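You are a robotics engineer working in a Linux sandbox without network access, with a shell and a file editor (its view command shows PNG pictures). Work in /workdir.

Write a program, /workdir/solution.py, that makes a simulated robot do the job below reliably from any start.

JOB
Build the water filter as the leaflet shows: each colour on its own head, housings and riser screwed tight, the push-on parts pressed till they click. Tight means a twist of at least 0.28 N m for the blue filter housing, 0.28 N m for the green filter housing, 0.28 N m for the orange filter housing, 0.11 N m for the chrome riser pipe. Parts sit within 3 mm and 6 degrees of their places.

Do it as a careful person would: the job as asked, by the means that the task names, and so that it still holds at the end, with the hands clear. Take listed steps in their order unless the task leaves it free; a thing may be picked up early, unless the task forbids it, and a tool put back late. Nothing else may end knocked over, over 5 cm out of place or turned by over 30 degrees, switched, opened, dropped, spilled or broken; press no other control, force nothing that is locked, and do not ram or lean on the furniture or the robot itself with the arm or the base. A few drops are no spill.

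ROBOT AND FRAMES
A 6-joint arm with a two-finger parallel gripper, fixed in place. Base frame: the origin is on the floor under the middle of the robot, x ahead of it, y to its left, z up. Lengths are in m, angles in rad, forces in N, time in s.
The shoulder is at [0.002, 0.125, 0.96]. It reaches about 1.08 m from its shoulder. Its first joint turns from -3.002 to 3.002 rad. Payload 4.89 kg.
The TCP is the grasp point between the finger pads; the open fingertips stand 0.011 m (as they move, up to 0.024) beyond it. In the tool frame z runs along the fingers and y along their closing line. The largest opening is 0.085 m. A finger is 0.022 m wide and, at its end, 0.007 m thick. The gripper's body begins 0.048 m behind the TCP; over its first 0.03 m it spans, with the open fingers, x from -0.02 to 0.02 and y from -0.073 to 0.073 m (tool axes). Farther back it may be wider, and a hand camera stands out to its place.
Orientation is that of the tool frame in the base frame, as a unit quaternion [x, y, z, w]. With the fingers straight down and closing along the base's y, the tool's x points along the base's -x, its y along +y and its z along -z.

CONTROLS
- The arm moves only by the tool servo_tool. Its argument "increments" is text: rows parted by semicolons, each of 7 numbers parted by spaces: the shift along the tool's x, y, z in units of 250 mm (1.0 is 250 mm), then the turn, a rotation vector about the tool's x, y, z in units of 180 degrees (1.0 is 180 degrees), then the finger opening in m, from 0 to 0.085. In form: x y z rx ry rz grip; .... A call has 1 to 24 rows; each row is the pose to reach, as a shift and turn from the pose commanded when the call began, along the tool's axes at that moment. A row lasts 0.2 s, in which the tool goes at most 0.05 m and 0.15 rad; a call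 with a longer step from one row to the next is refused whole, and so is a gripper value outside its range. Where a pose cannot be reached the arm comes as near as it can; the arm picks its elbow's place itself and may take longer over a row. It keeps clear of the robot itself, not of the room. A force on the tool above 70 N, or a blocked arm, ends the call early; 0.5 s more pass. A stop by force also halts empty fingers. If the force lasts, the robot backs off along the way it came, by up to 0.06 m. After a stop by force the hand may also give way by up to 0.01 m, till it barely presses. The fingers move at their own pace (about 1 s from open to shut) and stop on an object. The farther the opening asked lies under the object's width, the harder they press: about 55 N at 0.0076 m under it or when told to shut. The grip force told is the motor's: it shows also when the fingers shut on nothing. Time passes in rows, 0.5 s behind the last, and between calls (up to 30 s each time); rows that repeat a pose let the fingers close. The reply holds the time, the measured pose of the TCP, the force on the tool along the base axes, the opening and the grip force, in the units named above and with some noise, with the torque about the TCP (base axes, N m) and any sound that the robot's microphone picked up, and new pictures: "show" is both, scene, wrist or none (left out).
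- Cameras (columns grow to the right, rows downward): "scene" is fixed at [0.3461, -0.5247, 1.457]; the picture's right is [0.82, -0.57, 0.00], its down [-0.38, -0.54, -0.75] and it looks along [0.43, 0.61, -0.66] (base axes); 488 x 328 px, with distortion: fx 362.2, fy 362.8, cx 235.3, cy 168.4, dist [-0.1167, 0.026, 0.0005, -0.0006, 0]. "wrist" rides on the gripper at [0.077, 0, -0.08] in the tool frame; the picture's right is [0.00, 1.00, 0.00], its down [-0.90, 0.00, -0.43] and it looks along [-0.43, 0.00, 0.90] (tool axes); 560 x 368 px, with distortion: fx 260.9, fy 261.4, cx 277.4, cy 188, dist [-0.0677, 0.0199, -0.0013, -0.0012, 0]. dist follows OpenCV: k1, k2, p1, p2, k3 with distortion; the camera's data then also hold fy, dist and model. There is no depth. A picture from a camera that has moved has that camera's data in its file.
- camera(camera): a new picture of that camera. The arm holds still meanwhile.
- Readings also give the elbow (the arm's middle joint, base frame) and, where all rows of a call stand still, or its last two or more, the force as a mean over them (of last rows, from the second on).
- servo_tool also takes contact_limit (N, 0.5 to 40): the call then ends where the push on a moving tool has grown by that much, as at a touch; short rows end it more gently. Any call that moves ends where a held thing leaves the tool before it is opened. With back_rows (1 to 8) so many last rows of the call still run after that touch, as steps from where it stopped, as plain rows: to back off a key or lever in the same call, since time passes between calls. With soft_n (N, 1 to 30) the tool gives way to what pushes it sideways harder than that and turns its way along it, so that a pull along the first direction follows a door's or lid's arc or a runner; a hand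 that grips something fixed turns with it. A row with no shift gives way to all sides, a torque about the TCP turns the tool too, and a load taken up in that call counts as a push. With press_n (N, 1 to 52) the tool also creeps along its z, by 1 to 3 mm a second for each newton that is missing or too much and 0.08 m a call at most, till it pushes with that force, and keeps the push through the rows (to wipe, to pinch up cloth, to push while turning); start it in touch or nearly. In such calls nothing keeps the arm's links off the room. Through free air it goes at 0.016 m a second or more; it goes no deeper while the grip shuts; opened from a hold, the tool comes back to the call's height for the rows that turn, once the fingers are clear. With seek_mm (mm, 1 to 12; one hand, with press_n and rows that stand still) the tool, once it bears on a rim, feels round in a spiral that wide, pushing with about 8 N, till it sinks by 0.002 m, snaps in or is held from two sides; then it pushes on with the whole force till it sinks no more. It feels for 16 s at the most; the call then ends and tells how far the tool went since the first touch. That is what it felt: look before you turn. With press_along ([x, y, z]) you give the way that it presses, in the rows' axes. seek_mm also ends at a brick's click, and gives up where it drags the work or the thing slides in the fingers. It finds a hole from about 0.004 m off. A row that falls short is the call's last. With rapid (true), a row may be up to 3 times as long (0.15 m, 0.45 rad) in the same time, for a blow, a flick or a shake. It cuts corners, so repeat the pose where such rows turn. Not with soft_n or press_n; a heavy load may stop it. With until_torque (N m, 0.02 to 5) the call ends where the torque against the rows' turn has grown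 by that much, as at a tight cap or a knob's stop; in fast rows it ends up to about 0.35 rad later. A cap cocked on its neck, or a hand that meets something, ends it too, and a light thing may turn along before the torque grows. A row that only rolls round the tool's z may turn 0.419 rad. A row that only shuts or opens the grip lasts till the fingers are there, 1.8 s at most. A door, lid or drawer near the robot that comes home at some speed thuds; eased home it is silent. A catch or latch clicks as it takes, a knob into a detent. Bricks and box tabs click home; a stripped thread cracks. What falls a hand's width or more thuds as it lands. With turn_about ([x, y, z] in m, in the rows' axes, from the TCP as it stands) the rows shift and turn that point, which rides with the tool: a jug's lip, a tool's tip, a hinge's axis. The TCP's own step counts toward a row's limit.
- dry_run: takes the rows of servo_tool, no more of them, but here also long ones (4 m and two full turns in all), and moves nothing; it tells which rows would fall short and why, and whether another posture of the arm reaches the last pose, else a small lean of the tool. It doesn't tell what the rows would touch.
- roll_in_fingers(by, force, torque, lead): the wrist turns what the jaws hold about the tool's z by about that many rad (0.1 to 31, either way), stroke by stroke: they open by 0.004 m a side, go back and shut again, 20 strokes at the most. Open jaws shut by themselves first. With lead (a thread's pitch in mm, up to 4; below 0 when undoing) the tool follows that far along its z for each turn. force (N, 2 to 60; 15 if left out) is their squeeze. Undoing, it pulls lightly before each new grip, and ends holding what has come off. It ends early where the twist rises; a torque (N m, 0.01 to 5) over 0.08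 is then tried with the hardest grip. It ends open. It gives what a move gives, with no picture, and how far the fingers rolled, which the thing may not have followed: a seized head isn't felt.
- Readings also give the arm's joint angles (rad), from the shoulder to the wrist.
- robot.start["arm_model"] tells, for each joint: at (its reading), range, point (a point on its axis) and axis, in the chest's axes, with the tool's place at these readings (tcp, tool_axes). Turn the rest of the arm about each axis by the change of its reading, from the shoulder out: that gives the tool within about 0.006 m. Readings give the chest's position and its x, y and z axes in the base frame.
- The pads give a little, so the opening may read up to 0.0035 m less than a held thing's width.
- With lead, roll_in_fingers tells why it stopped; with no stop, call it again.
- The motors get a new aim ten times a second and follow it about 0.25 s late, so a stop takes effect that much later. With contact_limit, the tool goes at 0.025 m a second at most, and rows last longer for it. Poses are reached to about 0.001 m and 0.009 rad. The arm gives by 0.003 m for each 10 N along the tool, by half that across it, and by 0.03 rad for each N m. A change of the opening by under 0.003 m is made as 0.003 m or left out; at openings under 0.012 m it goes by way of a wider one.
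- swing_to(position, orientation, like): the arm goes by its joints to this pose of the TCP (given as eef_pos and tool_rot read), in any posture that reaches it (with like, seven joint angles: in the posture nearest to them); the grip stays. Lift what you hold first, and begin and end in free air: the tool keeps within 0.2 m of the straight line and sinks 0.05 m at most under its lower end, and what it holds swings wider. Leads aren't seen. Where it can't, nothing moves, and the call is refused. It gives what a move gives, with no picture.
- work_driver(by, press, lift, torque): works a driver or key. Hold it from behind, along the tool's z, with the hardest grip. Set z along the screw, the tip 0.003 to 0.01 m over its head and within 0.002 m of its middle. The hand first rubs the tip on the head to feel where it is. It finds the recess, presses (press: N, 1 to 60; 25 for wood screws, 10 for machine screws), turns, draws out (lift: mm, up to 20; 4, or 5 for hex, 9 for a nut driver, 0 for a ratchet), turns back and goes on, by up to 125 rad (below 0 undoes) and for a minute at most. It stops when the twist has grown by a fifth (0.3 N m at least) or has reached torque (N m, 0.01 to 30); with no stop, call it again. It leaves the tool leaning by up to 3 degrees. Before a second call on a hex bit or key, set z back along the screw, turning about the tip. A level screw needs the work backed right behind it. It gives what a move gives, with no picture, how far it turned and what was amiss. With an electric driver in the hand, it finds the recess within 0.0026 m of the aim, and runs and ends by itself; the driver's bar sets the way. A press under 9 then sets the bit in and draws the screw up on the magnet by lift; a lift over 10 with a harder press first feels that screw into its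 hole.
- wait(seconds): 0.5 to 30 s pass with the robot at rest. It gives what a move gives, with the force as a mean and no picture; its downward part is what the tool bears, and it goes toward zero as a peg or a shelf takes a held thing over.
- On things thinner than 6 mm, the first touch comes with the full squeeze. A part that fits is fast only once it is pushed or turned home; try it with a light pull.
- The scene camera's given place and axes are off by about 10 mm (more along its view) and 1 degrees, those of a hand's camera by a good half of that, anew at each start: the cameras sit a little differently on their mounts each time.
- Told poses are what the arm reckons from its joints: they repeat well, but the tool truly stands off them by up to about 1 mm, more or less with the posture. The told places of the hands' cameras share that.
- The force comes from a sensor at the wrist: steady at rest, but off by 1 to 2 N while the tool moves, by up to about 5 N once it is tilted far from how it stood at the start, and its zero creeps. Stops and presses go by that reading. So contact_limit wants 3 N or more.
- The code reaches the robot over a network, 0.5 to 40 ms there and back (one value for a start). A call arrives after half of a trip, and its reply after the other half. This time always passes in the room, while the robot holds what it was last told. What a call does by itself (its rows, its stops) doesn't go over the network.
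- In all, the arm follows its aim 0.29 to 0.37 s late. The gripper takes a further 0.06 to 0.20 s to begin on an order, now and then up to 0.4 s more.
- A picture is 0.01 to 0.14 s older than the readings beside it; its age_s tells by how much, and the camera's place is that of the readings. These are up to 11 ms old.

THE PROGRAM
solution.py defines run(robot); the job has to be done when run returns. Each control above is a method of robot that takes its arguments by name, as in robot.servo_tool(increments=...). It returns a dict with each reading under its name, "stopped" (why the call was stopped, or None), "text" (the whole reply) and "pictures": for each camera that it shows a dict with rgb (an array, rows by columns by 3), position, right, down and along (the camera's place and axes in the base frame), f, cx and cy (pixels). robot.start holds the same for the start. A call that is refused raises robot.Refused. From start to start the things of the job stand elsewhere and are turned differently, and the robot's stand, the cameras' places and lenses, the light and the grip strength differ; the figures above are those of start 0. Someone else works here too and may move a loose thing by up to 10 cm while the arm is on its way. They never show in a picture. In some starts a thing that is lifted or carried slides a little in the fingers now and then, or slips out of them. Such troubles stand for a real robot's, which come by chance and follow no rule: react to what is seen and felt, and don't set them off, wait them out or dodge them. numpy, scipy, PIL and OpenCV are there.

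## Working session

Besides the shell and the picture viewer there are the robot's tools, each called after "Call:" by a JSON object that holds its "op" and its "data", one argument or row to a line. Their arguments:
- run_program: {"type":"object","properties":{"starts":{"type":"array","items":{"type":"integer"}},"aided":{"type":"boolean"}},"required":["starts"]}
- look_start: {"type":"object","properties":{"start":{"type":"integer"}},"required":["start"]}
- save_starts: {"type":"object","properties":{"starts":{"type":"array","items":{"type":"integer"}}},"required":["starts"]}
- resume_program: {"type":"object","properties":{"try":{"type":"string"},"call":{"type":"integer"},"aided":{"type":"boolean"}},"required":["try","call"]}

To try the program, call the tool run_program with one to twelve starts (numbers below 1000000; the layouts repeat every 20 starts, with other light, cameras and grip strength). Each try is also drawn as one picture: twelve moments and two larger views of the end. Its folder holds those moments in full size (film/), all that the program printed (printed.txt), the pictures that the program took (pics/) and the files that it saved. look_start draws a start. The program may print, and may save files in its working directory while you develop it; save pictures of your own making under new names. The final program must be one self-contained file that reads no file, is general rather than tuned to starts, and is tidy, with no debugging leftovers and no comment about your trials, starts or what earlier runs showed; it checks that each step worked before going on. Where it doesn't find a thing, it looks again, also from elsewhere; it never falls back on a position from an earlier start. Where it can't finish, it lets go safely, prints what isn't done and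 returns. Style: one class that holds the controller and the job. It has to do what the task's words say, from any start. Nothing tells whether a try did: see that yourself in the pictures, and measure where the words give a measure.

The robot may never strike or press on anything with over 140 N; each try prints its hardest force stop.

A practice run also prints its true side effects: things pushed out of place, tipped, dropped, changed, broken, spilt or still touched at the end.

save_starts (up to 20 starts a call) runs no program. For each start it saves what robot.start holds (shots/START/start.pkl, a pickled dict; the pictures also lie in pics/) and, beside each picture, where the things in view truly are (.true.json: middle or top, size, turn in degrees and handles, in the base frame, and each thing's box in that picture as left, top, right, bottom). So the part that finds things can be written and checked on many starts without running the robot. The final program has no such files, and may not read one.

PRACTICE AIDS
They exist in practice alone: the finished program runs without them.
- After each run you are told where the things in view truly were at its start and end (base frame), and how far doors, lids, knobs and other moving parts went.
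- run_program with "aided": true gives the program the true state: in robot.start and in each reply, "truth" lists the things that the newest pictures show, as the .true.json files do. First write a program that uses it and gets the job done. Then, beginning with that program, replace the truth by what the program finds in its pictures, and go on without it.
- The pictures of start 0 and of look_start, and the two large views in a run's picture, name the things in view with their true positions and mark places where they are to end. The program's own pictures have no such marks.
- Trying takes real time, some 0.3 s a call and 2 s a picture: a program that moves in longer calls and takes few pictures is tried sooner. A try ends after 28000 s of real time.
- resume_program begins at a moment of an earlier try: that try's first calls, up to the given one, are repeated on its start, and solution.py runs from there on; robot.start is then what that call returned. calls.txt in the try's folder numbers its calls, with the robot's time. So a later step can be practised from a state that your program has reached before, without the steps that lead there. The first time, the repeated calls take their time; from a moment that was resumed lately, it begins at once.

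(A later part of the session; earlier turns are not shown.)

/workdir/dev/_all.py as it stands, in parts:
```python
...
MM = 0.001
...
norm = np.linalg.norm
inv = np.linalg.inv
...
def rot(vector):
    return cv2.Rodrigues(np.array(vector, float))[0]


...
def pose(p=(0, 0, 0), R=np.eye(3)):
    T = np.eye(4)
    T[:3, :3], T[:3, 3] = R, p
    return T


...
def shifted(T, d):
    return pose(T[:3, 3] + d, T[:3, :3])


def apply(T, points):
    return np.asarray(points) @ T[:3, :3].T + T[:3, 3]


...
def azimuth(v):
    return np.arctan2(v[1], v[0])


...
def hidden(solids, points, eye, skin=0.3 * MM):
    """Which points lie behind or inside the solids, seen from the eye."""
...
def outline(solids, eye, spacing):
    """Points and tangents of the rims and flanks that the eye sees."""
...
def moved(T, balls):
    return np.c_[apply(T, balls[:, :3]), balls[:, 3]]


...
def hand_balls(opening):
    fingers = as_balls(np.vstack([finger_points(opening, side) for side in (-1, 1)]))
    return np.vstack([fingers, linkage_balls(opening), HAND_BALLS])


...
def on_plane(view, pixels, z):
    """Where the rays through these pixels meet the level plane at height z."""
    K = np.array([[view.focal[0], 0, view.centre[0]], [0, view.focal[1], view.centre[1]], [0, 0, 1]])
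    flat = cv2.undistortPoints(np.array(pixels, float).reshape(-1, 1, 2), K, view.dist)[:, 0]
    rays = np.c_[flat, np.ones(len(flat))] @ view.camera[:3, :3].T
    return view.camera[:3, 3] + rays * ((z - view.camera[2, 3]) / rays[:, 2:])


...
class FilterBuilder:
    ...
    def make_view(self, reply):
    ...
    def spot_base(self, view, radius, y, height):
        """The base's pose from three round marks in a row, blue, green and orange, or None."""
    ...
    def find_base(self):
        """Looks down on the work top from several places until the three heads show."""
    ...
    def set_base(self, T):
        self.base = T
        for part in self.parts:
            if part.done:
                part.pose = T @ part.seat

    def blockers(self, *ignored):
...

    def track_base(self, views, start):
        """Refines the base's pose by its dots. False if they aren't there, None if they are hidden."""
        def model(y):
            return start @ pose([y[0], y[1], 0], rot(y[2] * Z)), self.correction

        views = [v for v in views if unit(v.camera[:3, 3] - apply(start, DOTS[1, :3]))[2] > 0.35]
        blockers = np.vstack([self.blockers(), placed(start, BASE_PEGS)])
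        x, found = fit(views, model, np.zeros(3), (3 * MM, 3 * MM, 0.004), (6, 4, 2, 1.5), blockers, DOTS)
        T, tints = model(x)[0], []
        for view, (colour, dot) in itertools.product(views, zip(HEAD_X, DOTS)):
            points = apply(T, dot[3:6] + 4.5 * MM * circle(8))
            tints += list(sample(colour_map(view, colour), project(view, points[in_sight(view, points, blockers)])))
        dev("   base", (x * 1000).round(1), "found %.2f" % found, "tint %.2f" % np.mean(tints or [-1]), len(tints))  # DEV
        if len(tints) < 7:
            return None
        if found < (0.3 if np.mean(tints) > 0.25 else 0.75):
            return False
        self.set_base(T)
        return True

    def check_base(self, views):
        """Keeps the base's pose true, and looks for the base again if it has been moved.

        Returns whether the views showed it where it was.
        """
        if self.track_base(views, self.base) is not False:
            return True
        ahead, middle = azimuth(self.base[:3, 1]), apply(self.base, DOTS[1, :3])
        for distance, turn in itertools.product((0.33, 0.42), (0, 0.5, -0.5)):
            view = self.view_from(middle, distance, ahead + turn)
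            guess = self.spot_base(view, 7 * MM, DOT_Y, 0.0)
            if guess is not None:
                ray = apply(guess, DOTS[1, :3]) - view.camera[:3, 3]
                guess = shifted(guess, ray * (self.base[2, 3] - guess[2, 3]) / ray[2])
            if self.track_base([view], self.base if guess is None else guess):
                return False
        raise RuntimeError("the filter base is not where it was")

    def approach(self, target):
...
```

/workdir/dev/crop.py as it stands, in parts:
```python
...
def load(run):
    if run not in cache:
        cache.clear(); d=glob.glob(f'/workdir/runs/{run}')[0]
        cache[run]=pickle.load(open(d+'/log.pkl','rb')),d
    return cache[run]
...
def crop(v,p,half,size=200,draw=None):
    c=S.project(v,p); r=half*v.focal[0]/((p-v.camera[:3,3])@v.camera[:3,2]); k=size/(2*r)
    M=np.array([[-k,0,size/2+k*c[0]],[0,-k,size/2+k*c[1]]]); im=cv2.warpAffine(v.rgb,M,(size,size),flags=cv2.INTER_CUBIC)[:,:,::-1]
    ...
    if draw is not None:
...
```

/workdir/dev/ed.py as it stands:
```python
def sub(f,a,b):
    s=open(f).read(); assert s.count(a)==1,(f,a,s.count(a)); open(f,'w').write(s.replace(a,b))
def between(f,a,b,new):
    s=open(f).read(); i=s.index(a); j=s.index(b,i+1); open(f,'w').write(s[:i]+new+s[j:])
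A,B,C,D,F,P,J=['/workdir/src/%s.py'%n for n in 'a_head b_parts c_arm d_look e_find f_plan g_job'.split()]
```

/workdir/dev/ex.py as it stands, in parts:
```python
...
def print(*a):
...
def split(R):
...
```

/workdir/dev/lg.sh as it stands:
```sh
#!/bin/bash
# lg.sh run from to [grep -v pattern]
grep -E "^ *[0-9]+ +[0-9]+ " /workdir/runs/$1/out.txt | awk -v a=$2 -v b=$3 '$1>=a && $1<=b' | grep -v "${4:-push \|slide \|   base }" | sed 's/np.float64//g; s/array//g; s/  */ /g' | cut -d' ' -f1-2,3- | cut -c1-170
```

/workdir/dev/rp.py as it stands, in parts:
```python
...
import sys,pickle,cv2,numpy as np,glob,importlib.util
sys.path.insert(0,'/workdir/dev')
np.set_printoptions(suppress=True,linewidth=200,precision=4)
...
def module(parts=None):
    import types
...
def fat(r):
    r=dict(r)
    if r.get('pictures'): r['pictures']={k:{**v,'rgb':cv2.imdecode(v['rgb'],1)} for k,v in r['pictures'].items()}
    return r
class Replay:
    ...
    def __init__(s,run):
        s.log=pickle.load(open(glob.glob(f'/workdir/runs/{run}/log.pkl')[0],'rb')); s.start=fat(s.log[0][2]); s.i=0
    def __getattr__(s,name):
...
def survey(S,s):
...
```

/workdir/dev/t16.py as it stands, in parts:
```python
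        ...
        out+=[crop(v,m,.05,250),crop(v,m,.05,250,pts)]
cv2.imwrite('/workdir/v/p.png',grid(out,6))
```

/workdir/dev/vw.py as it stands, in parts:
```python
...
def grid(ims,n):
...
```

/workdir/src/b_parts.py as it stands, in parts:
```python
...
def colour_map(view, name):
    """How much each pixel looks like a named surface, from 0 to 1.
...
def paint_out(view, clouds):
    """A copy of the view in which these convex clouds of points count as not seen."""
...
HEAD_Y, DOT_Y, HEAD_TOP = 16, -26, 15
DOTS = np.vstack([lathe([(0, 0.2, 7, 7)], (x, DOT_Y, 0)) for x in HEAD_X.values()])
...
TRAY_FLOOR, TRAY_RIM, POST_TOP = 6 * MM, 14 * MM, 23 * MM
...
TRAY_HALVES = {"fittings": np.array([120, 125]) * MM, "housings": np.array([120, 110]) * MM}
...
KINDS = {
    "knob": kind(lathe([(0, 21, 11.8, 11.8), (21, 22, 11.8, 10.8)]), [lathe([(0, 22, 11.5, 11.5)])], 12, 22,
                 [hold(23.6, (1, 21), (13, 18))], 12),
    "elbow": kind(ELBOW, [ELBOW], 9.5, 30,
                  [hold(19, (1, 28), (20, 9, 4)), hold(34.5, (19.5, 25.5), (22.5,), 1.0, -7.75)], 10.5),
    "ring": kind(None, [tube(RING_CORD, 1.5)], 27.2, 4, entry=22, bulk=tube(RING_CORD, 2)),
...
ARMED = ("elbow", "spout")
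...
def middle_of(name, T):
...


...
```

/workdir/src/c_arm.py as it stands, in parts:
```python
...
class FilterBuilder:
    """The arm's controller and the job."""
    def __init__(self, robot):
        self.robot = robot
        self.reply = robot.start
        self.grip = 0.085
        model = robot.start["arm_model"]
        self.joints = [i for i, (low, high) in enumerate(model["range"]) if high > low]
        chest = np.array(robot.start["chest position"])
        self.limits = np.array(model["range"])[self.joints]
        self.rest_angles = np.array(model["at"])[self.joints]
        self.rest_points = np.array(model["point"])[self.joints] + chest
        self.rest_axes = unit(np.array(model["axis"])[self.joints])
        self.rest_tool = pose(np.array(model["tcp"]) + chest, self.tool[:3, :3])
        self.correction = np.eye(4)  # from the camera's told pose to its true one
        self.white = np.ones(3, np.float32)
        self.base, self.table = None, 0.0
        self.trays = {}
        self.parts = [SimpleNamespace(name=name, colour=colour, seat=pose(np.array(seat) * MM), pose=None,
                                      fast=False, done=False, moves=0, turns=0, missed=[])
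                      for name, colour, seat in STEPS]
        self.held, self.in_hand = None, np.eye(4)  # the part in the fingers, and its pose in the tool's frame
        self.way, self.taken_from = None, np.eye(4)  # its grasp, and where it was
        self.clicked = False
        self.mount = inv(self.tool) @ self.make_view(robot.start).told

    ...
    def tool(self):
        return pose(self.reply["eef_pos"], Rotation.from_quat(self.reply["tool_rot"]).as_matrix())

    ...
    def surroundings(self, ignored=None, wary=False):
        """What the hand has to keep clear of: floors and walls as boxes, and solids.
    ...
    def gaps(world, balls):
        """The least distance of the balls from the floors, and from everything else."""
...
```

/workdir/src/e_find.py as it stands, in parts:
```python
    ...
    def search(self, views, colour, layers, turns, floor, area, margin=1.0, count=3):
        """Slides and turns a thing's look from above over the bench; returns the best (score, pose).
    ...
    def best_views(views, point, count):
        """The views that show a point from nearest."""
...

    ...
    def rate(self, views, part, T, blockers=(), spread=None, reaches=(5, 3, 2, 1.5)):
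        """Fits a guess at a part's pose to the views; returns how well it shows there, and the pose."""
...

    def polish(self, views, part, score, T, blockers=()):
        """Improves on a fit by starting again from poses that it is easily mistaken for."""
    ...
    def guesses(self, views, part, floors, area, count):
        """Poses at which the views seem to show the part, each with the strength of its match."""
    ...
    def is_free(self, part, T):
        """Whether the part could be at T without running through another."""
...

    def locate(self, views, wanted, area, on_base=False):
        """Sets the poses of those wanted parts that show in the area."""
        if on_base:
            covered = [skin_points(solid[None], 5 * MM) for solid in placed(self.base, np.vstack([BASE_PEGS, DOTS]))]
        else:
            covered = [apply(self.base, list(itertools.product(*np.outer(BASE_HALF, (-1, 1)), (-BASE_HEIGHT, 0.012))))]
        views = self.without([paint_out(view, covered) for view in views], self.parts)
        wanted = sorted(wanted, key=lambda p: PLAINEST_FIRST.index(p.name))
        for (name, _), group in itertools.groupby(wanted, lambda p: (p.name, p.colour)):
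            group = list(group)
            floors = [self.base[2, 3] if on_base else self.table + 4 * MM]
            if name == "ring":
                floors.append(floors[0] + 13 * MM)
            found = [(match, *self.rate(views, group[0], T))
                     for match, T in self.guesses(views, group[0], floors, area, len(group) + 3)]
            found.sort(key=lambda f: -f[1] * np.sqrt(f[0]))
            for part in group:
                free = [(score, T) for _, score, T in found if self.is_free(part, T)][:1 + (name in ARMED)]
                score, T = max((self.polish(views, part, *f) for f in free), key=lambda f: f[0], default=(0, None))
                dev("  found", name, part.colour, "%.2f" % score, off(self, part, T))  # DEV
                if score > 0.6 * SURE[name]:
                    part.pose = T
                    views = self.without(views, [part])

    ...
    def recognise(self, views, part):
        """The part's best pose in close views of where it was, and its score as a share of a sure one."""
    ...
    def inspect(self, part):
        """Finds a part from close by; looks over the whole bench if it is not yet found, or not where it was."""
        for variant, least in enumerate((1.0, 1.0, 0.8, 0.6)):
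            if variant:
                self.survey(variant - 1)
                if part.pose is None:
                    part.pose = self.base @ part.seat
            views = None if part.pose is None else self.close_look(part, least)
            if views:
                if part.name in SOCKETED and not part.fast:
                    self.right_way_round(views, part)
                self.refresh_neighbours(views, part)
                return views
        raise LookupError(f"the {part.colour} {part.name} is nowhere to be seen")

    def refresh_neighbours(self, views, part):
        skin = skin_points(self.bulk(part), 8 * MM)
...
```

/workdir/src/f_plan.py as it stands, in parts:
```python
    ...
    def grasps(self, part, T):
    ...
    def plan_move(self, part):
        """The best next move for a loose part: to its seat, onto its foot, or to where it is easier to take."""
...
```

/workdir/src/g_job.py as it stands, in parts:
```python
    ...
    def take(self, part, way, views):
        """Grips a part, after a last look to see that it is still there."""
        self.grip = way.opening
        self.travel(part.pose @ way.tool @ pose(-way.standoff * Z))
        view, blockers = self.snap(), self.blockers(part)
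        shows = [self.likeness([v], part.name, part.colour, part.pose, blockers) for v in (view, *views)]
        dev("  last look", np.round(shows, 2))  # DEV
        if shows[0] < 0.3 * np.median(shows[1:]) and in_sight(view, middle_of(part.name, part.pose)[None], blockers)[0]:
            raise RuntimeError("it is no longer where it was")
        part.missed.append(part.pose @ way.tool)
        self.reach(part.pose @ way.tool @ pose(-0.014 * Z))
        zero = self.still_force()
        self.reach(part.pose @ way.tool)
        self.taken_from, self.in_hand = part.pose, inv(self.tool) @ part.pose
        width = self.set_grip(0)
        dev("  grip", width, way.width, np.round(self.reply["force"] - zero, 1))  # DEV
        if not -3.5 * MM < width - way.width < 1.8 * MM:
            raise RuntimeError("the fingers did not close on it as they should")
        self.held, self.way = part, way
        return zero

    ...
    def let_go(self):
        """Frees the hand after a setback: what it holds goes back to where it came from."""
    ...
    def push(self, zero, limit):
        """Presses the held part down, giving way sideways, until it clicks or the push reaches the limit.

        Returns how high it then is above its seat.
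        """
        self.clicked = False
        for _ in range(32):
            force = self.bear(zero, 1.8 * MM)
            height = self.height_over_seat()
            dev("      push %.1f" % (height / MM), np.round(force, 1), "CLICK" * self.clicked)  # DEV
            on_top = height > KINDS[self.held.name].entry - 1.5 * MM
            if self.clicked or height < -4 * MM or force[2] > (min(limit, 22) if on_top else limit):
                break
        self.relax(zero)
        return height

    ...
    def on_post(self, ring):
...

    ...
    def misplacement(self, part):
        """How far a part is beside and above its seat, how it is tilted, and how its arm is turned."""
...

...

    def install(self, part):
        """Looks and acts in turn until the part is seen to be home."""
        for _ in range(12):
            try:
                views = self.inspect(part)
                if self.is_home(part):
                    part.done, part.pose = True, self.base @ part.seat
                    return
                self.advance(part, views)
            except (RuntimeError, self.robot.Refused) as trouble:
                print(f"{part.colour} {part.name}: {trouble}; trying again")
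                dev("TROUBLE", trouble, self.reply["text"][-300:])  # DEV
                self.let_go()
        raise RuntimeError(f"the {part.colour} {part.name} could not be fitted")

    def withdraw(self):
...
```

View /workdir/runs/031_start101/film.png

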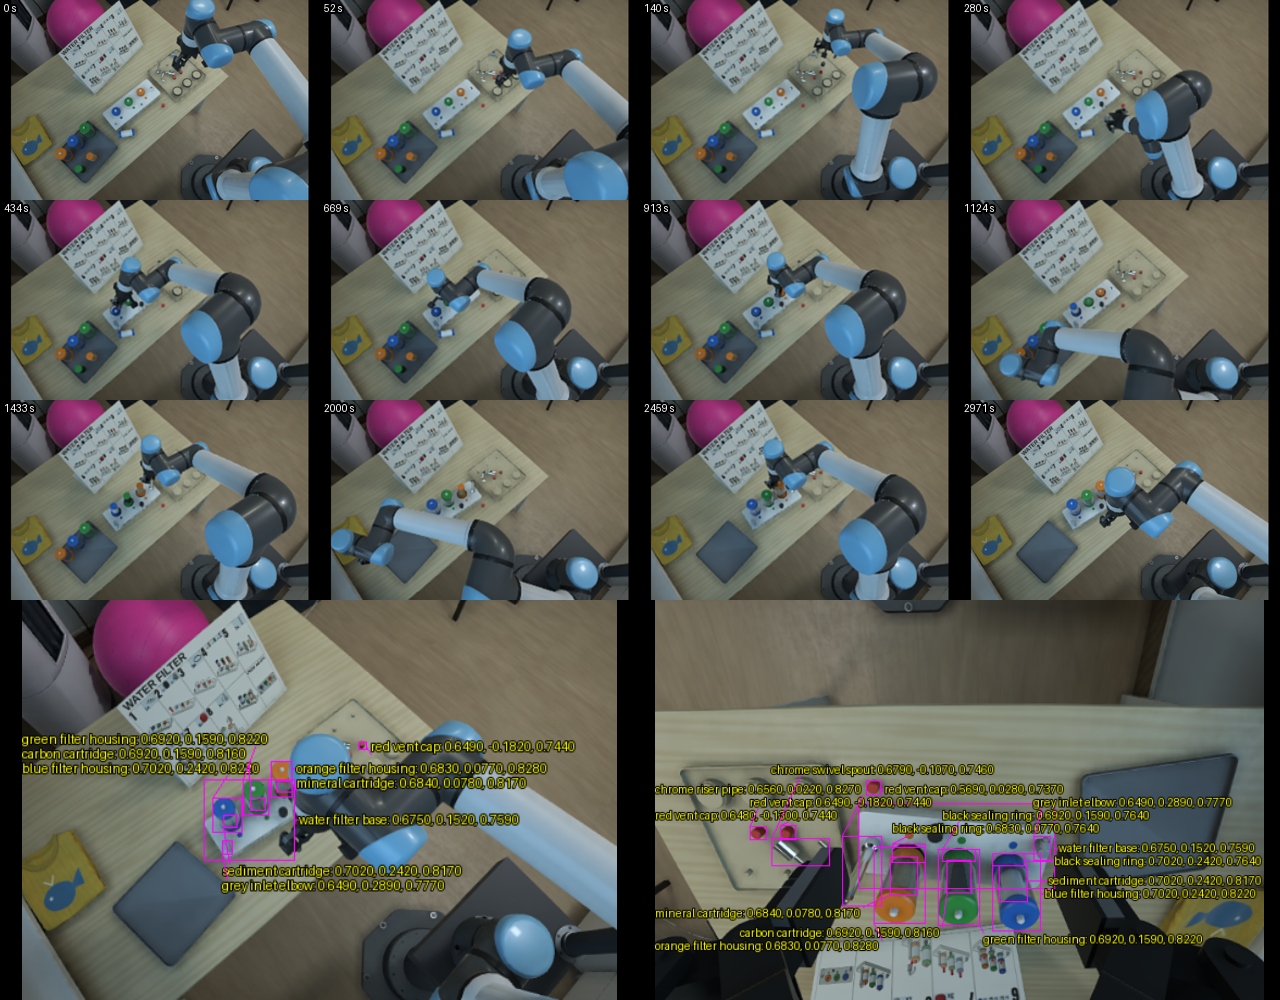

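```bash
cd /workdir; cat > dev/fr.py <<'E'
"""replay from the pictures of a final-build run"""
import sys,json,re,types; sys.path.insert(0,'/workdir/dev')
from rp import *
from scipy.spatial.transform import Rotation
def frames(run):
    d=f'/workdir/runs/{run}'; names=sorted((f for f in glob.glob(d+'/pics/*_wrist.png')),key=lambda f:int(f.split('/')[-1].split('_')[0]))
    calls=[0]+[int(l.split()[0]) for l in open(d+'/calls.txt') if l.strip().endswith('camera')]
    assert len(names)==len(calls),(len(names),len(calls))
    return dict(zip(calls,names))
def picture(f):
    p=json.load(open(f[:-3]+'json')); p['rgb']=cv2.imread(f)[:,:,::-1].copy(); return p
class Pics:
    def __init__(s,S,run):
        s.S=S; s.F=frames(run); s.calls=sorted(s.F); s.k=0; n=int(run.split('start')[1])%20
        st=pickle.load(open(f'/workdir/shots/{n}/start.pkl','rb')); s.b=b=S.FilterBuilder(types.SimpleNamespace(start=st,Refused=Replay.Refused))
        b.travel=b.follow=b.set_grip=lambda *a,**k:None; b.snap=s.next
    def at(s,call,opening=0.085):
        S,b=s.S,s.b; p=picture(s.F[call]); U,_,V=np.linalg.svd(np.array([p['right'],p['down'],p['along']]).T)
        T=S.pose(p['position'],U@V)@np.linalg.inv(b.mount)
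        b.reply={**b.reply,'eef_pos':T[:3,3],'tool_rot':Rotation.from_matrix(T[:3,:3]).as_quat(),'opening':opening}
        v=b.make_view({'pictures':{'wrist':p}}); v.call=call; v.rgb=p['rgb']; return v
    def next(s):
        s.k+=1; return s.at(s.calls[s.k])
def sheet(run,calls,n=4,scale=0.6):
    F=frames(run); out=[]
    for c in calls:
        im=np.ascontiguousarray(cv2.imread(F[c])[::-1,::-1]); im=np.uint8(255*(im/255)**.75); im=cv2.resize(im,None,fx=scale,fy=scale,interpolation=cv2.INTER_AREA); cv2.putText(im,str(c),(5,20),0,.6,(0,0,255),2); out.append(im)
    while len(out)%n: out.append(out[0]*0)
    cv2.imwrite('/workdir/v/p.png',np.vstack([np.hstack(out[i:i+n]) for i in range(0,len(out),n)]))
E
cat > dev/t20.py <<'E'
import sys; sys.path.insert(0,'/workdir/dev')
from fr import *
S=module(); S.off=lambda b,p,T:'' if T is None else 'at %s tilt %.0f'%((S.middle_of(p.name,T)*1000).round(),np.degrees(np.arccos(T[2,2])))
run=sys.argv[1]; R=Pics(S,run); b=R.b
b.find_base(); b.survey(); print('call',R.calls[R.k], b.white)
pickle.dump({k:v for k,v in vars(b).items() if k not in ('robot','travel','follow','set_grip','snap')},open(f'/workdir/dev/sv/{run}.pkl','wb'))
E
(python dev/t20.py 031_start101 > /tmp/o101 2>&1 &); python dev/t20.py 031_start110 2>&1 | cut -c1-140; python - <<'E'
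import sys; sys.path.insert(0,'/workdir/dev')
from fr import *
F=frames('031_start101'); print([c for c in F if 1015<c<1500])
F=frames('031_start110'); print([c for c in F if c>60])
E
```

```text
cal 27 0.9719029664993286 [ 0.7644  0.093   0.7622 -1.3487 -0.0026 -0.0029  0.01   -0.0069  0.0016 -0.0005]
   base [ 0.2  0.  -0.1] found 1.00 tint 0.98 24
tray fittings [0.58, 0.31]
tray housings [0.32]
  found housing blue 0.46 at [739. 451. 790.] tilt 0
  found housing green 0.45 at [760. 374. 789.] tilt 0
  found housing orange 0.38 at [718. 527. 789.] tilt 0
  found cartridge blue 0.35 at [623. 346. 754.] tilt 90
  found cartridge green 0.39 at [618. 496. 776.] tilt 0
  found cartridge orange 0.44 at [639. 423. 776.] tilt 0
  found cap red 0.59 at [ 681. -218.  744.] tilt 0
  found cap red 0.58 at [ 714. -247.  744.] tilt 0
  found cap red 0.47 at [626. -18. 738.] tilt 0
  found ring black 0.94 at [ 629. -212.  751.] tilt 1
  found ring black 0.93 at [ 629. -288.  751.] tilt 1
  found ring black 0.92 at [ 629. -135.  751.] tilt 1
  found knob black 0.47 at [ 690. -290.  746.] tilt 0
  found riser chrome 0.31 at [ 789. -141.  801.] tilt 0
  found spout chrome 0.30 at [ 795. -178.  749.] tilt 89
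  found elbow grey 0.38 at [796. 352. 747.] tilt 88
call 65 [0.9067 0.9875 1.    ]
[1025, 1027, 1029, 1031, 1033, 1035, 1037, 1050, 1055, 1063, 1074, 1076, 1078, 1080, 1093, 1098, 1106, 1117, 1119, 1121, 1123, 1136, 1141, 1149, 1160, 1162, 1164, 1166, 1177, 1182, 1188, 1197, 1199, 1201, 1203, 1216, 1219, 1228, 1249, 1264, 1282, 1300, 1317, 1331, 1342, 1344, 1346, 1348, 1359, 1361, 1369, 1385, 1401, 1419, 1435, 1452, 1466, 1477, 1479, 1481, 1483, 1493, 1498]
[61, 63, 65, 67, 69, 71, 73, 86, 91, 116, 118, 120, 122, 124, 126, 130, 132, 134, 138, 140, 142, 146, 148, 150, 154, 156, 158, 162, 164, 166, 168, 170, 172, 174, 176, 178, 180, 194, 196, 198, 200, 211, 213, 215, 218, 229, 231, 233, 235, 249, 251, 253, 255, 269, 271, 273, 275, 289, 291, 293, 295]
```

```bash
cd /workdir; cat > dev/t21.py <<'E'
import sys; sys.path.insert(0,'/workdir/dev')
from fr import *
import crop as Cr
S=Cr.S; run='031_start110'; R=Pics(S,run); b=R.b; vars(b).update(pickle.load(open(f'/workdir/dev/sv/{run}.pkl','rb')))
el=b.parts[1]; V=[R.at(c) for c in R.calls if 24<c<=65]
out=[]
def show(v,p,T=None):
    pts=None if T is None else S.apply(T,S.outline(S.KINDS['elbow'].edges,S.apply(np.linalg.inv(T),v.camera[:3,3]),.003)[0])
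    a=Cr.crop(v,p,.05,200,pts); w=types.SimpleNamespace(**vars(v)); w.rgb=np.uint8(255*np.dstack([S.colour_map(v,'grey')]*3)); return [a,Cr.crop(w,p,.05,200)]
p=S.middle_of('elbow',el.pose)
for v in b.best_views(V,p,3): out+=show(v,p,el.pose)
for c in (122,124,126): out+=show(R.at(c),p)
q=np.array([.789,-.285,.751])
for v in b.best_views(V,q,3): out+=show(v,q)
T=S.pose([.789,-.285,.736],S.rot(-np.pi/2*S.Z)); print(b.rate(V,el,T,b.blockers(el))[0])
cv2.imwrite('/workdir/v/p.png',grid(out,6))
E
python dev/t21.py; cat /tmp/o101 | cut -c1-120
```

```text
0.32750136486434656
cal 27 0.9667943716049194 [ 0.6798  0.1514  0.7626 -1.5669  0.003   0.0052  0.0003 -0.0035 -0.0031 -0.0029]
   base [-0.   0.2  0. ] found 1.00 tint 0.98 24
tray fittings [0.45, 0.27]
tray housings [0.32]
  found housing blue 0.41 at [691. 491. 790.] tilt 0
  found housing green 0.37 at [703. 412. 790.] tilt 0
  found housing orange 0.34 at [679. 569. 790.] tilt 0
  found cartridge blue 0.35 at [576. 274. 749.] tilt 91
  found cartridge green 0.32 at [576. 549. 777.] tilt 0
  found cartridge orange 0.40 at [588. 474. 776.] tilt 0
  found cap red 0.58 at [ 648. -181.  745.] tilt 0
  found cap red 0.57 at [ 647. -129.  745.] tilt 0
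  found cap red 0.47 at [568.  29. 738.] tilt 0
  found ring black 0.93 at [ 576. -158.  751.] tilt 0
  found ring black 0.93 at [ 578. -234.  751.] tilt 1
  found ring black 0.91 at [575. -82. 751.] tilt 1
  found knob black 0.53 at [ 678. -227.  747.] tilt 0
  found riser chrome 0.22 at [735. -85. 803.] tilt 0
  found spout chrome 0.33 at [ 678. -136.  751.] tilt 90
  found elbow grey 0.26 at [ 760. -226.  747.] tilt 95
call 65 [0.867  0.9665 1.    ]
```

View /workdir/v/p.png

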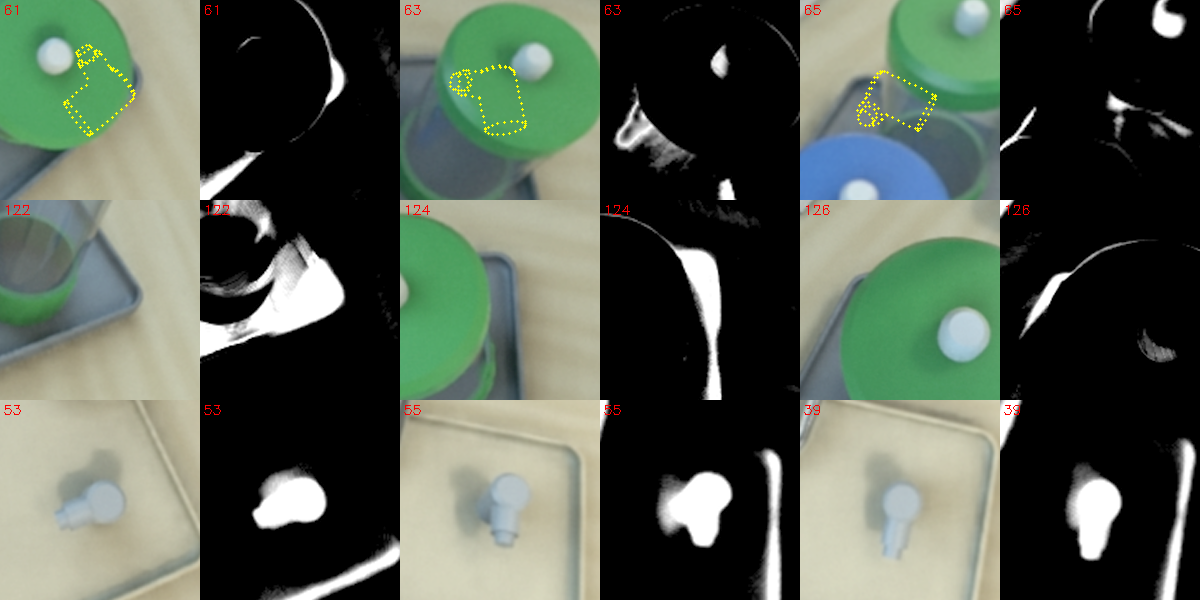

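```bash
cd /workdir; python - <<'E'
import sys; sys.path.insert(0,'/workdir/dev')
from fr import *
F=frames('031_start101'); cs=[1027,1037,1050,1055,1063,1080,1093,1098,1106,1182,1188,1216,1219,1228,1249,1264]
sheet('031_start101',cs,4,0.55)
for c in [c for c in F if 1025<=c<1350]:
    p=picture(F[c]); print(c,p['position'],np.round(p['along'],2),end=' | ')
E
```

```text
1025 [0.6562, 0.2287, 1.0267] [ 0.2  -0.39 -0.9 ] | 1027 [0.6171, 0.1588, 1.0274] [ 0.43  0.   -0.9 ] | 1029 [0.6627, 0.0927, 1.0269] [ 0.19  0.39 -0.9 ] | 1031 [0.6455, 0.4995, 0.9991] [ 0.19  0.39 -0.9 ] | 1033 [0.6021, 0.5668, 0.9984] [ 0.44  0.   -0.9 ] | 1035 [0.6411, 0.6359, 0.9982] [ 0.2  -0.38 -0.9 ] | 1037 [0.6013, 0.5699, 0.9676] [ 0.43  0.   -0.9 ] | 1050 [0.6149, 0.083, 1.0804] [ 0.43 -0.   -0.9 ] | 1055 [0.6153, 0.0832, 1.0515] [ 0.43  0.   -0.9 ] | 1063 [0.6006, 0.5691, 0.9499] [ 0.43 -0.   -0.9 ] | 1074 [0.6415, 0.6343, 0.9985] [ 0.19 -0.38 -0.9 ] | 1076 [0.6024, 0.5657, 0.9987] [ 0.43  0.   -0.9 ] | 1078 [0.647, 0.4995, 0.9986] [ 0.19  0.39 -0.9 ] | 1080 [0.6018, 0.588, 0.9676] [ 0.42 -0.11 -0.9 ] | 1093 [0.6177, 0.0842, 1.0852] [ 0.43  0.   -0.9 ] | 1098 [0.6176, 0.0835, 1.0512] [ 0.43  0.   -0.9 ] | 1106 [0.6014, 0.5858, 0.9492] [ 0.42 -0.11 -0.9 ] | 1117 [0.6385, 0.6338, 0.9989] [ 0.2  -0.38 -0.9 ] | 1119 [0.5998, 0.5654, 0.9992] [ 0.43  0.   -0.9 ] | 1121 [0.6448, 0.498, 0.9995] [ 0.19  0.38 -0.9 ] | 1123 [0.6019, 0.5471, 0.9678] [ 0.41  0.12 -0.9 ] | 1136 [0.6169, 0.0833, 1.0843] [ 0.43  0.   -0.9 ] | 1141 [0.617, 0.0843, 1.0507] [ 0.43  0.   -0.9 ] | 1149 [0.6055, 0.5467, 0.948] [ 0.41  0.11 -0.9 ] | 1160 [0.6439, 0.4979, 0.9986] [ 0.2   0.39 -0.9 ] | 1162 [0.6004, 0.5649, 0.9984] [ 0.43  0.   -0.9 ] | 1164 [0.6393, 0.6336, 0.9984] [ 0.19 -0.38 -0.9 ] | 1166 [0.6085, 0.6055, 0.9674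] [ 0.38 -0.21 -0.9 ] | 1177 [0.617, 0.0831, 1.0852] [ 0.43  0.   -0.91] | 1182 [0.6171, 0.0824, 1.0516] [ 0.43  0.   -0.9 ] | 1188 [0.6069, 0.6055, 0.9477] [ 0.38 -0.22 -0.9 ] | 1197 [0.6395, 0.6331, 0.9991] [ 0.2  -0.38 -0.9 ] | 1199 [0.5993, 0.5635, 0.9987] [ 0.43  0.   -0.9 ] | 1201 [0.6439, 0.4983, 0.9989] [ 0.19  0.38 -0.9 ] | 1203 [0.6092, 0.5283, 0.9682] [ 0.37  0.21 -0.9 ] | 1216 [0.6165, 0.0825, 1.0827] [ 0.43  0.   -0.9 ] | 1219 [0.6163, 0.084, 1.0506] [ 0.43 -0.   -0.9 ] | 1228 [0.6177, 0.0822, 0.9717] [ 0.42 -0.   -0.91] | 1249 [0.6171, 0.0828, 0.9729] [ 0.42 -0.   -0.91] | 1264 [0.6146, 0.0804, 0.9702] [ 0.45 -0.   -0.89] | 1282 [0.6164, 0.0824, 0.9701] [ 0.46 -0.   -0.89] | 1300 [0.6112, 0.0857, 0.9679] [ 0.48 -0.01 -0.88] | 1317 [0.6057, 0.0823, 0.9654] [ 0.5  -0.   -0.86] | 1331 [0.6, 0.5231, 0.9408] [ 0.45  0.25 -0.85] | 1342 [0.6444, 0.4987, 0.9989] [ 0.19  0.38 -0.9 ] | 1344 [0.599, 0.5641, 0.9988] [ 0.43  0.01 -0.9 ] | 1346 [0.6396, 0.6346, 0.9987] [ 0.2  -0.38 -0.9 ] | 1348 [0.6193, 0.5112, 0.9674] [ 0.31  0.31 -0.9 ] | 
```

View /workdir/v/p.png

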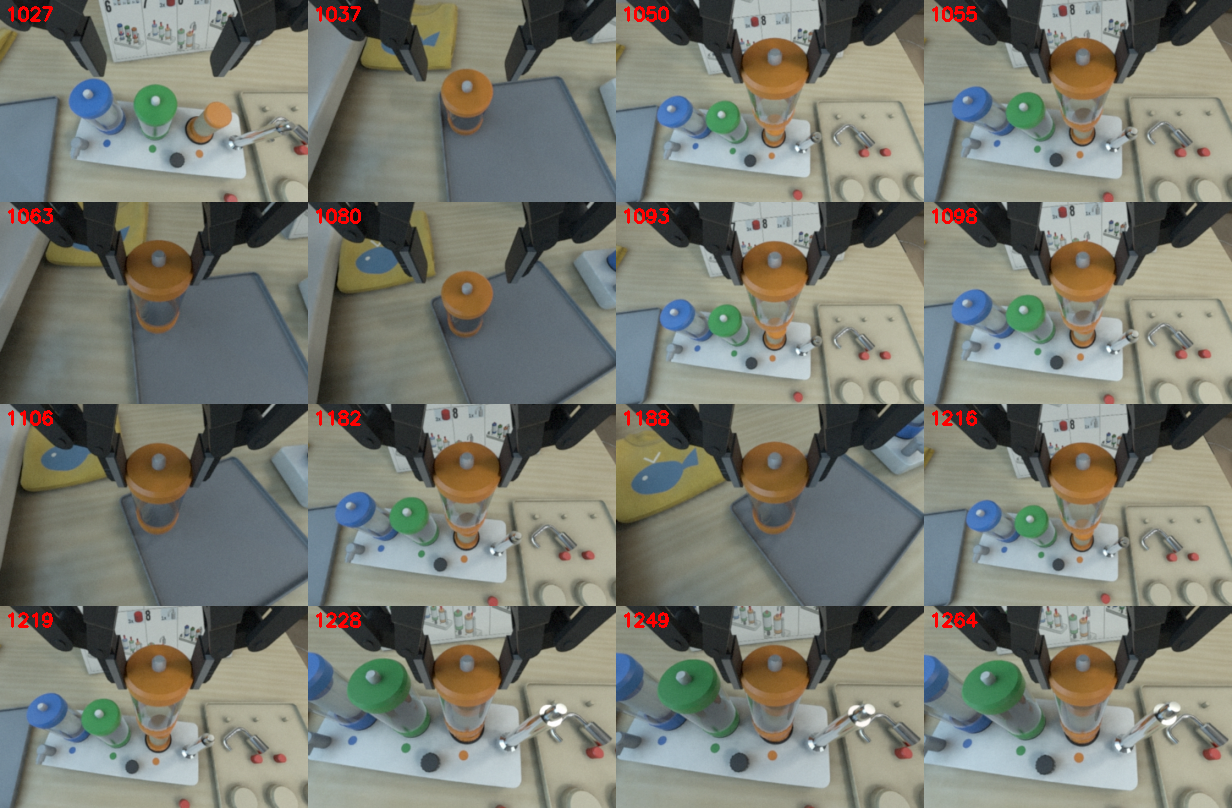

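```bash
cd /workdir; cat > dev/t22.py <<'E'
import sys; sys.path.insert(0,'/workdir/dev')
from fr import *
S=module(); run='031_start101'; R=Pics(S,run); b=R.b; vars(b).update(pickle.load(open(f'/workdir/dev/sv/{run}.pkl','rb')))
for p in b.parts[:11]: p.done=True
b.set_base(b.base); print([c for c in R.calls if 940<c<1030])
S.dev=lambda *a:None
for c in [c for c in R.calls if 945<c<1060]:
    v=R.at(c); g=b.spot_base(v,.007,S.DOT_Y,0.0)
    if g is not None: print(c,'spot',(g[:3,3]*1000).round(1),np.degrees(S.azimuth(g[:3,0])).round(1))
S.dev=lambda *a:print(*a)
for cs in ([1025,1027,1029],[1050],[1055],[1093],[1098],[1228]):
    print(cs,b.track_base([R.at(c) for c in cs],b.base),(b.base[:3,3]*1000).round(1),np.degrees(S.azimuth(b.base[:3,0])).round(1))
E
python dev/t22.py; sed -n '1015,1023p;945,952p' runs/031_start101/calls.txt; for s in 100 102 103 104 105; do grep -B1 roll runs/031_start$s/calls.txt | awk '/^--/{next}{if($4=="roll_in_fingers")printf "%.0f ", $2-t; t=$2}END{print ""}'; done; python - <<'E'
import pickle
log=pickle.load(open('/workdir/runs/030_start21/log.pkl','rb'))
r=[e for e in log if e[0]=='roll_in_fingers']
print(r[-1][2]['text'][-900:])
E
```

```text
[955, 957, 959, 961, 963, 965, 967, 980, 985, 990, 1000, 1002, 1004, 1006, 1025, 1027, 1029]
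957 spot [679.  151.6 762.9] -89.5
959 spot [678.9 151.6 763.6] -89.5
980 spot [678.6 151.7 762.9] -89.5
985 spot [678.4 151.8 763.4] -89.5
990 spot [678.5 151.5 763.4] -89.5
1000 spot [678.4 151.4 763.3] -89.4
1002 spot [678.4 151.6 763.2] -89.4
1004 spot [678.5 152.  763.5] -89.5
1006 spot [678.3 151.7 763.3] -89.5
1025 spot [676.6 153.4 763.2] -95.9
1027 spot [676.5 153.7 763.6] -95.8
1029 spot [676.7 153.  763.6] -95.9
1050 spot [676.1 153.3 763.4] -95.8
1055 spot [676.4 153.4 763.3] -95.8
   base [-4.6 -2.3 -0.4] found 0.39 tint 0.45 72
[1025, 1027, 1029] True [677.7 156.  762.6] -89.8
   base [-0.1 -0.3  0. ] found 0.39 tint 0.44 24
[1050] True [677.4 156.  762.6] -89.8
   base [-0.3  0.1 -0.1] found 0.40 tint 0.46 24
[1055] True [677.5 156.3 762.6] -89.8
   base [ 0.2  0.2 -0.1] found 0.38 tint 0.44 24
[1093] True [677.7 156.2 762.6] -89.8
   base [-0.  -0.1  0.1] found 0.40 tint 0.45 24
[1098] True [677.6 156.2 762.6] -89.8
   base [-0.1 -0.2 -0.1] found 0.39 tint 0.49 24
[1228] True [677.4 156.3 762.6] -89.8
945 1543.3 s servo_tool
946 1545.2 s servo_tool
947 1546.2 s servo_tool
948 1547.3 s servo_tool
949 1548.3 s servo_tool
950 1603.1 s roll_in_fingers
951 1618.0 s roll_in_fingers
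952 1619.2 s servo_tool
1015 1720.6 s servo_tool
1016 1722.2 s servo_tool
1017 1723.3 s servo_tool
1018 1724.3 s servo_tool
1019 1725.3 s servo_tool
1020 1768.9 s roll_in_fingers
1021 1793.9 s roll_in_fingers
1022 1795.2 s servo_tool
1023 1796.8 s servo_tool
42 46 53 14 54 14 45 24 
42 54 56 15 54 15 44 24 
41 44 53 14 43 24 44 23 
41 45 44 24 43 24 43 24 
43 37 44 24 44 24 46 24 
clock: 2025.1
eef_pos: [0.6937, 0.0768, 0.8802]
tool_rot: [-0.438, 0.899, 0.0, -0.001]
force: [1.4, 1.1, 0.1]
mean force: [1.4, 1.28, 0.07]
moment: [-0.15, 0.21, -0.03]
opening: 0.0659
finger_force: 0.1
joint angles: [-0.091, 0.48, 0.0, 1.669, 2.149, 1.573, -0.995]
elbow: [0.2559, -0.011, 1.337]
chest position: [0.0, 0.0001, 0.96]
chest axes: [[1.0, 0.0, 0.0], [0.0, 1.0, 0.0], [0.0, 0.0, 1.0]]
fingers rolled: 0.646
strokes: 2
stopped: the twist at the wrist rose to the torque asked for
```

```bash
cd /workdir; python - <<'E'
import re,glob,numpy as np,pickle
rows=[]
for f in sorted(glob.glob('runs/029_start*/out.txt'))+sorted(glob.glob('runs/030_start*/out.txt')):
    for l in open(f):
        m=re.search(r'^ *(\d+) +\d+ +base \[(.*?)\] found ([\d.]+) tint (-?[\d.]+) (\d+)',l)
        if m and int(m[5])>=7: rows.append((f.split('/')[1],int(m[1]),float(m[3]),float(m[4]),int(m[5]),m[2]))
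a=np.array([r[2] for r in rows]); print(len(a),np.histogram(a,[0,.3,.4,.5,.6,.7,.8,.9,1.01])[0])
for r in rows:
    if r[2]<0.66: print(r[0],r[1],r[2],r[3],r[4],re.sub(' +',' ',r[5]))
E
grep -l crack runs/0[23]*/out.txt | head -3; dev/lg.sh 030_start21 1 200 "push \|slide " | grep -c base
```

```text
1841 [   1    0    0    0    2   12  101 1725]
030_start27 598 0.06 0.0 24  2.9 -0.9 0.2
6
```

```bash
cd /workdir; python - <<'E'
import sys; sys.path.insert(0,'dev')
from ed import *
sub(D,'''    def track_base(self, views, start):
        """Refines the base's pose by its dots. False if they aren't there, None if they are hidden."""
''','''    def track_base(self, views, start, least=0.62):
        """Refines the base's pose by its dots. False if they aren't there, None if they are hidden.

        least is the share of their outlines that has to be found; one dot alone also fits a turned base.
        """
''')
sub(D,"if found < (0.3 if np.mean(tints) > 0.25 else 0.75):","if found < (least if np.mean(tints) > 0.25 else 0.75):")
sub(D,'''            guess = self.spot_base(view, 7 * MM, DOT_Y, 0.0)
            if guess is not None:
                ray = apply(guess, DOTS[1, :3]) - view.camera[:3, 3]
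                guess = shifted(guess, ray * (self.base[2, 3] - guess[2, 3]) / ray[2])
            if self.track_base([view], self.base if guess is None else guess):
                return False
''','''            guess = self.spot_base(view, 7 * MM, DOT_Y, 0.0)
            if guess is not None:
                ray = apply(guess, DOTS[1, :3]) - view.camera[:3, 3]
                if self.track_base([view], shifted(guess, ray * (self.base[2, 3] - guess[2, 3]) / ray[2]), 0.45):
                    return False
            if self.track_base([view], self.base):
                return False
''')
sub(C,'''        self.clicked = False
        self.mount''','''        self.doubts = []  # places where the part in work seemed to be, but could not be had
        self.clicked = False
        self.mount''')
sub(F,'''    def locate(self, views, wanted, area, on_base=False):
''','''    def doubts_about(self, part, T):
        return sum(norm(middle_of(part.name, T) - place) < 0.03 for place in self.doubts)

    def locate(self, views, wanted, area, on_base=False):
''')
sub(F,'''            found = [(match, *self.rate(views, group[0], T))
                     for match, T in self.guesses(views, group[0], floors, area, len(group) + 3)]
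            found.sort(key=lambda f: -f[1] * np.sqrt(f[0]))
            for part in group:
                free = [(score, T) for _, score, T in found if self.is_free(part, T)][:1 + (name in ARMED)]
                score, T = max((self.polish(views, part, *f) for f in free), key=lambda f: f[0], default=(0, None))
''','''            if name == "elbow" and "housings" in self.trays:  # that tray is as grey as the elbow
                corners = itertools.product(*np.outer(TRAY_HALVES["housings"] + 6 * MM, (-1, 1)), (0, TRAY_RIM))
                tray = apply(self.trays["housings"], list(corners))
                views = [paint_out(view, [tray]) for view in views]
            found = [(np.sqrt(match) * 0.8 ** min(self.doubts_about(group[0], T), 3), *self.rate(views, group[0], T))
                     for match, T in self.guesses(views, group[0], floors, area, len(group) + 3)]
            found.sort(key=lambda f: -f[0] * f[1])
            for part in group:
                free = [f for f in found if self.is_free(part, f[2])][:1 + (name in ARMED)]
                polished = [(weight, *self.polish(views, part, score, T)) for weight, score, T in free]
                dev("  cands", name, [(round(float(w), 2), round(s, 2), (T[:3, 3] * 1000).round()) for w, s, T in polished]) if name in ARMED else 0  # DEV
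                _, score, T = max(polished, key=lambda f: f[0] * f[1], default=(0, 0, None))
''')
sub(F,'''                self.refresh_neighbours(views, part)
                return views
''','''                self.refresh_neighbours(views, part)
                return views
            if part.pose is not None:
                self.doubts += 3 * [middle_of(part.name, part.pose)]
''')
sub(J,"        self.held, self.way = part, way\n","        self.held, self.way, self.doubts = part, way, []\n")
sub(J,'''                self.let_go()
        raise RuntimeError(f"the {part.colour}''','''                self.let_go()
                self.doubt(part)
        raise RuntimeError(f"the {part.colour}''')
sub(J,'''    def install(self, part):
        """Looks and acts in turn until the part is seen to be home."""
        for _ in range(12):
''','''    def doubt(self, part):
        """What can't be gripped three times in a row may not be the part at all: it is then looked for anew."""
        if part.pose is not None and self.misplacement(part)[0] > 0.03:
            self.doubts.append(middle_of(part.name, part.pose))
            if self.doubts_about(part, part.pose) % 3 == 0:
                part.pose = None

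    def install(self, part):
        """Looks and acts in turn until the part is seen to be home."""
        for _ in range(16):
''')
E
for s in 100 101 102 103 104 105 106 107 108 109 110 111; do (python dev/t20.py 031_start$s > /tmp/o$s 2>&1 &) ; done; nproc; sleep 200; for s in 100 101 102 103 104 105 106 107 108 109 110 111; do echo $s $(grep "tray" /tmp/o$s | cut -d' ' -f2-) $(grep cands /tmp/o$s | sed 's/array//g; s/  */ /g; s/\. / /g'); done
```

```text
2
100
101
102
103
104
105
106
107
108
109
110
111
```

```bash
cd /workdir; while pgrep -f dev/t20.py >/dev/null; do sleep 5; done; for s in 100 101 102 103 104 105 106 107 108 109 110 111; do echo $s $(grep "tray" /tmp/o$s | cut -d' ' -f2-) $(grep cands /tmp/o$s | sed 's/array//g; s/  */ /g; s/\. / /g'); done
```

```text
100 fittings [0.49, 0.29] housings [0.32, 0.22] cands spout [(0.69, 0.37, ([ 841., -111., 737.])), (0.56, 0.17, ([ 841., -111., 736.]))] cands elbow [(0.88, 0.41, ([ 766., -126., 745.])), (0.81, 0.24, ([ 744., -143., 744.]))]
101 fittings [0.45, 0.27] housings [0.32] cands spout [(0.74, 0.33, ([ 664., -146., 751.])), (0.57, 0.19, ([ 667., -137., 733.]))] cands elbow [(0.85, 0.26, ([ 749., -236., 748.])), (0.79, 0.21, ([ 742., -225., 755.]))]
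102 fittings [0.48, 0.3] housings [0.41, 0.32] cands spout [(0.78, 0.43, ([752., -61., 749.])), (0.62, 0.28, ([753., -62., 745.]))] cands elbow [(0.88, 0.45, ([ 803., -123., 743.])), (0.8, 0.47, ([ 803., -124., 747.]))]
103 fittings [0.54, 0.33] housings [0.37, 0.27] cands spout [(0.8, 0.36, ([785., -53., 749.])), (0.58, 0.17, ([783., -65., 731.]))] cands elbow [(0.84, 0.45, ([ 843., -178., 736.])), (0.72, 0.29, ([ 843., -178., 736.]))]
104 fittings [0.5, 0.33] housings [0.41, 0.35] cands spout [(0.69, 0.39, ([ 721., -335., 749.])), (0.56, 0.23, ([ 716., -341., 747.]))] cands elbow [(0.84, 0.45, ([ 702., -304., 744.])), (0.83, 0.22, ([ 732., -305., 749.]))]
105 fittings [0.49, 0.29] housings [0.38, 0.27] cands spout [(0.76, 0.53, ([ 892., -260., 735.])), (0.6, 0.23, ([ 892., -260., 736.]))] cands elbow [(0.88, 0.43, ([ 844., -332., 745.])), (0.77, 0.43, ([ 844., -332., 745.]))]
106 fittings [0.48, 0.3] housings [0.38, 0.34] cands spout [(0.72, 0.37, ([ 684., -177., 749.])), (0.55, 0.35, ([ 684., -177., 748.]))] cands elbow [(0.85, 0.52, ([ 746., -192., 745.])), (0.82, 0.29, ([ 744., -187., 744.]))]
107 fittings [0.49, 0.3] housings [0.38, 0.28] cands spout [(0.73, 0.44, ([691., -61., 735.])), (0.57, 0.23, ([691., -61., 736.]))] cands elbow [(0.83, 0.43, ([ 652., -142., 747.])), (0.72, 0.28, ([ 659., -162., 726.]))]
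108 fittings [0.5, 0.31] housings [0.38, 0.25] cands spout [(0.8, 0.33, ([ 730., -321., 748.])), (0.61, 0.15, ([ 727., -407., 747.]))] cands elbow [(0.87, 0.38, ([ 769., -375., 752.])), (0.8, 0.23, ([ 748., -350., 742.]))]
109 fittings [0.51, 0.32] housings [0.42, 0.27] cands spout [(0.74, 0.28, ([875., -21., 749.])), (0.55, 0.3, ([875., -21., 749.]))] cands elbow [(0.9, 0.24, ([ 803., -115., 748.])), (0.82, 0.24, ([ 825., -125., 748.]))]
110 fittings [0.58, 0.31] housings [0.32] cands spout [(0.75, 0.3, ([ 796., -160., 749.])), (0.55, 0.16, ([ 866., -210., 749.]))] cands elbow [(0.83, 0.33, ([ 789., -286., 736.])), (0.73, 0.18, ([ 788., -286., 736.]))]
111 fittings [0.51, 0.32] housings [0.38, 0.32] cands spout [(0.76, 0.32, ([ 741., -234., 750.])), (0.61, 0.15, ([ 811., -261., 741.]))] cands elbow [(0.87, 0.37, ([ 694., -180., 746.])), (0.74, 0.18, ([ 711., -167., 725.]))]
```

```bash
cd /workdir; cat > dev/t23.py <<'E'
import sys; sys.path.insert(0,'/workdir/dev')
from fr import *
S=module(); S.off=lambda b,p,T:'' if T is None else 'at %s tilt %.0f'%((S.middle_of(p.name,T)*1000).round(),np.degrees(np.arccos(T[2,2])))
for run in ('031_start106','031_start107'):
    R=Pics(S,run); b=R.b; vars(b).update(pickle.load(open(f'/workdir/dev/sv/{run}.pkl','rb')))
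    for p in b.parts[:2]: p.done=True
    b.set_base(b.base)
    cs=[c for c in R.calls if 120<c<700]; groups=[[cs[0]]]
    for c in cs[1:]:
        if c-groups[-1][-1]<=2: groups[-1].append(c)
        else: groups.append([c])
    print(run,[(g[0],len(g)) for g in groups if len(g)>3])
    rings=b.parts[2:5]
    for g in groups:
        if len(g)>=7:
            for k in range(0,len(g)-2,3):
                V=[R.at(c) for c in g[k:k+3]]
                aim=S.on_plane(V[1],[[V[1].centre[0],V[1].centre[1]-.12*261]],b.table+.02)[0]
                r=min(rings,key=lambda p:np.linalg.norm(S.middle_of('ring',p.pose)-aim))
                if np.linalg.norm(S.middle_of('ring',r.pose)-aim)>.04: continue
                keep=r.pose; ahead=b.trays['fittings'][:3,1]; c=np.r_[S.middle_of('ring',keep)[:2],b.table+.02]
                r.pose=S.pose(c-.011*ahead,S.rot(.43*np.cross(ahead,S.Z)))@S.pose(-S.CORD*S.Z)
                T,s=b.recognise(V,r); r.pose=T; w=b.plan_move(r); print(g[k],'on post',b.on_post(r),'plan',w and (round(w.total,1),np.round(w.family,2)), S.apply(np.linalg.inv(b.trays['fittings']),S.middle_of('ring',T))*1000)
                if w is None and not b.on_post(r):
                    world=b.surroundings(r)
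                    for way in b.grasps(r,T):
                        P=T@way.tool; print('   ',np.round(way.family,2),[np.round(np.array(b.gaps(world,S.moved(P,S.hand_balls(o))))*1000,1) for o in (way.opening,round(way.width,4))])
                r.pose=keep
E
python dev/t23.py 2>&1 | cut -c1-160 | head -50
```

```text
031_start106 [(147, 4), (185, 4), (211, 7), (274, 4), (305, 4), (355, 7), (438, 4), (485, 7), (520, 4), (555, 4), (582, 4), (623, 7), (659, 4)]
  seen ring [0.99 0.99 0.  ] at [ 580. -109.  750.] tilt 1
217 on post True plan None [  0.0965 -79.6863  19.9866]
  seen ring [0.99 0.99 0.  ] at [ 580. -185.  750.] tilt 1
361 on post True plan None [ 76.0044 -80.0281  19.7885]
  seen ring [0.99 0.99 0.  ] at [580. -33. 750.] tilt 1
491 on post True plan None [-76.1701 -78.8903  19.6946]
031_start107 [(122, 4), (146, 4), (187, 4), (208, 4), (232, 7), (293, 4), (319, 4), (367, 7), (456, 4), (506, 7), (541, 4), (569, 4), (597, 4), (644, 7), (663, 
  seen ring [0.83 0.82 0.  ] at [ 531. -137.  750.] tilt 2
238 on post True plan None [ 77.2852 -81.4146  19.2739]
  seen ring [0.8 0.8 0. ] at [531. -61. 750.] tilt 2
373 on post True plan None [  1.7039 -80.9943  19.3148]
  seen ring [0.79 0.79 0.  ] at [530.  14. 749.] tilt 3
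512 on post True plan None [-73.7666 -81.3519  18.888 ]
```

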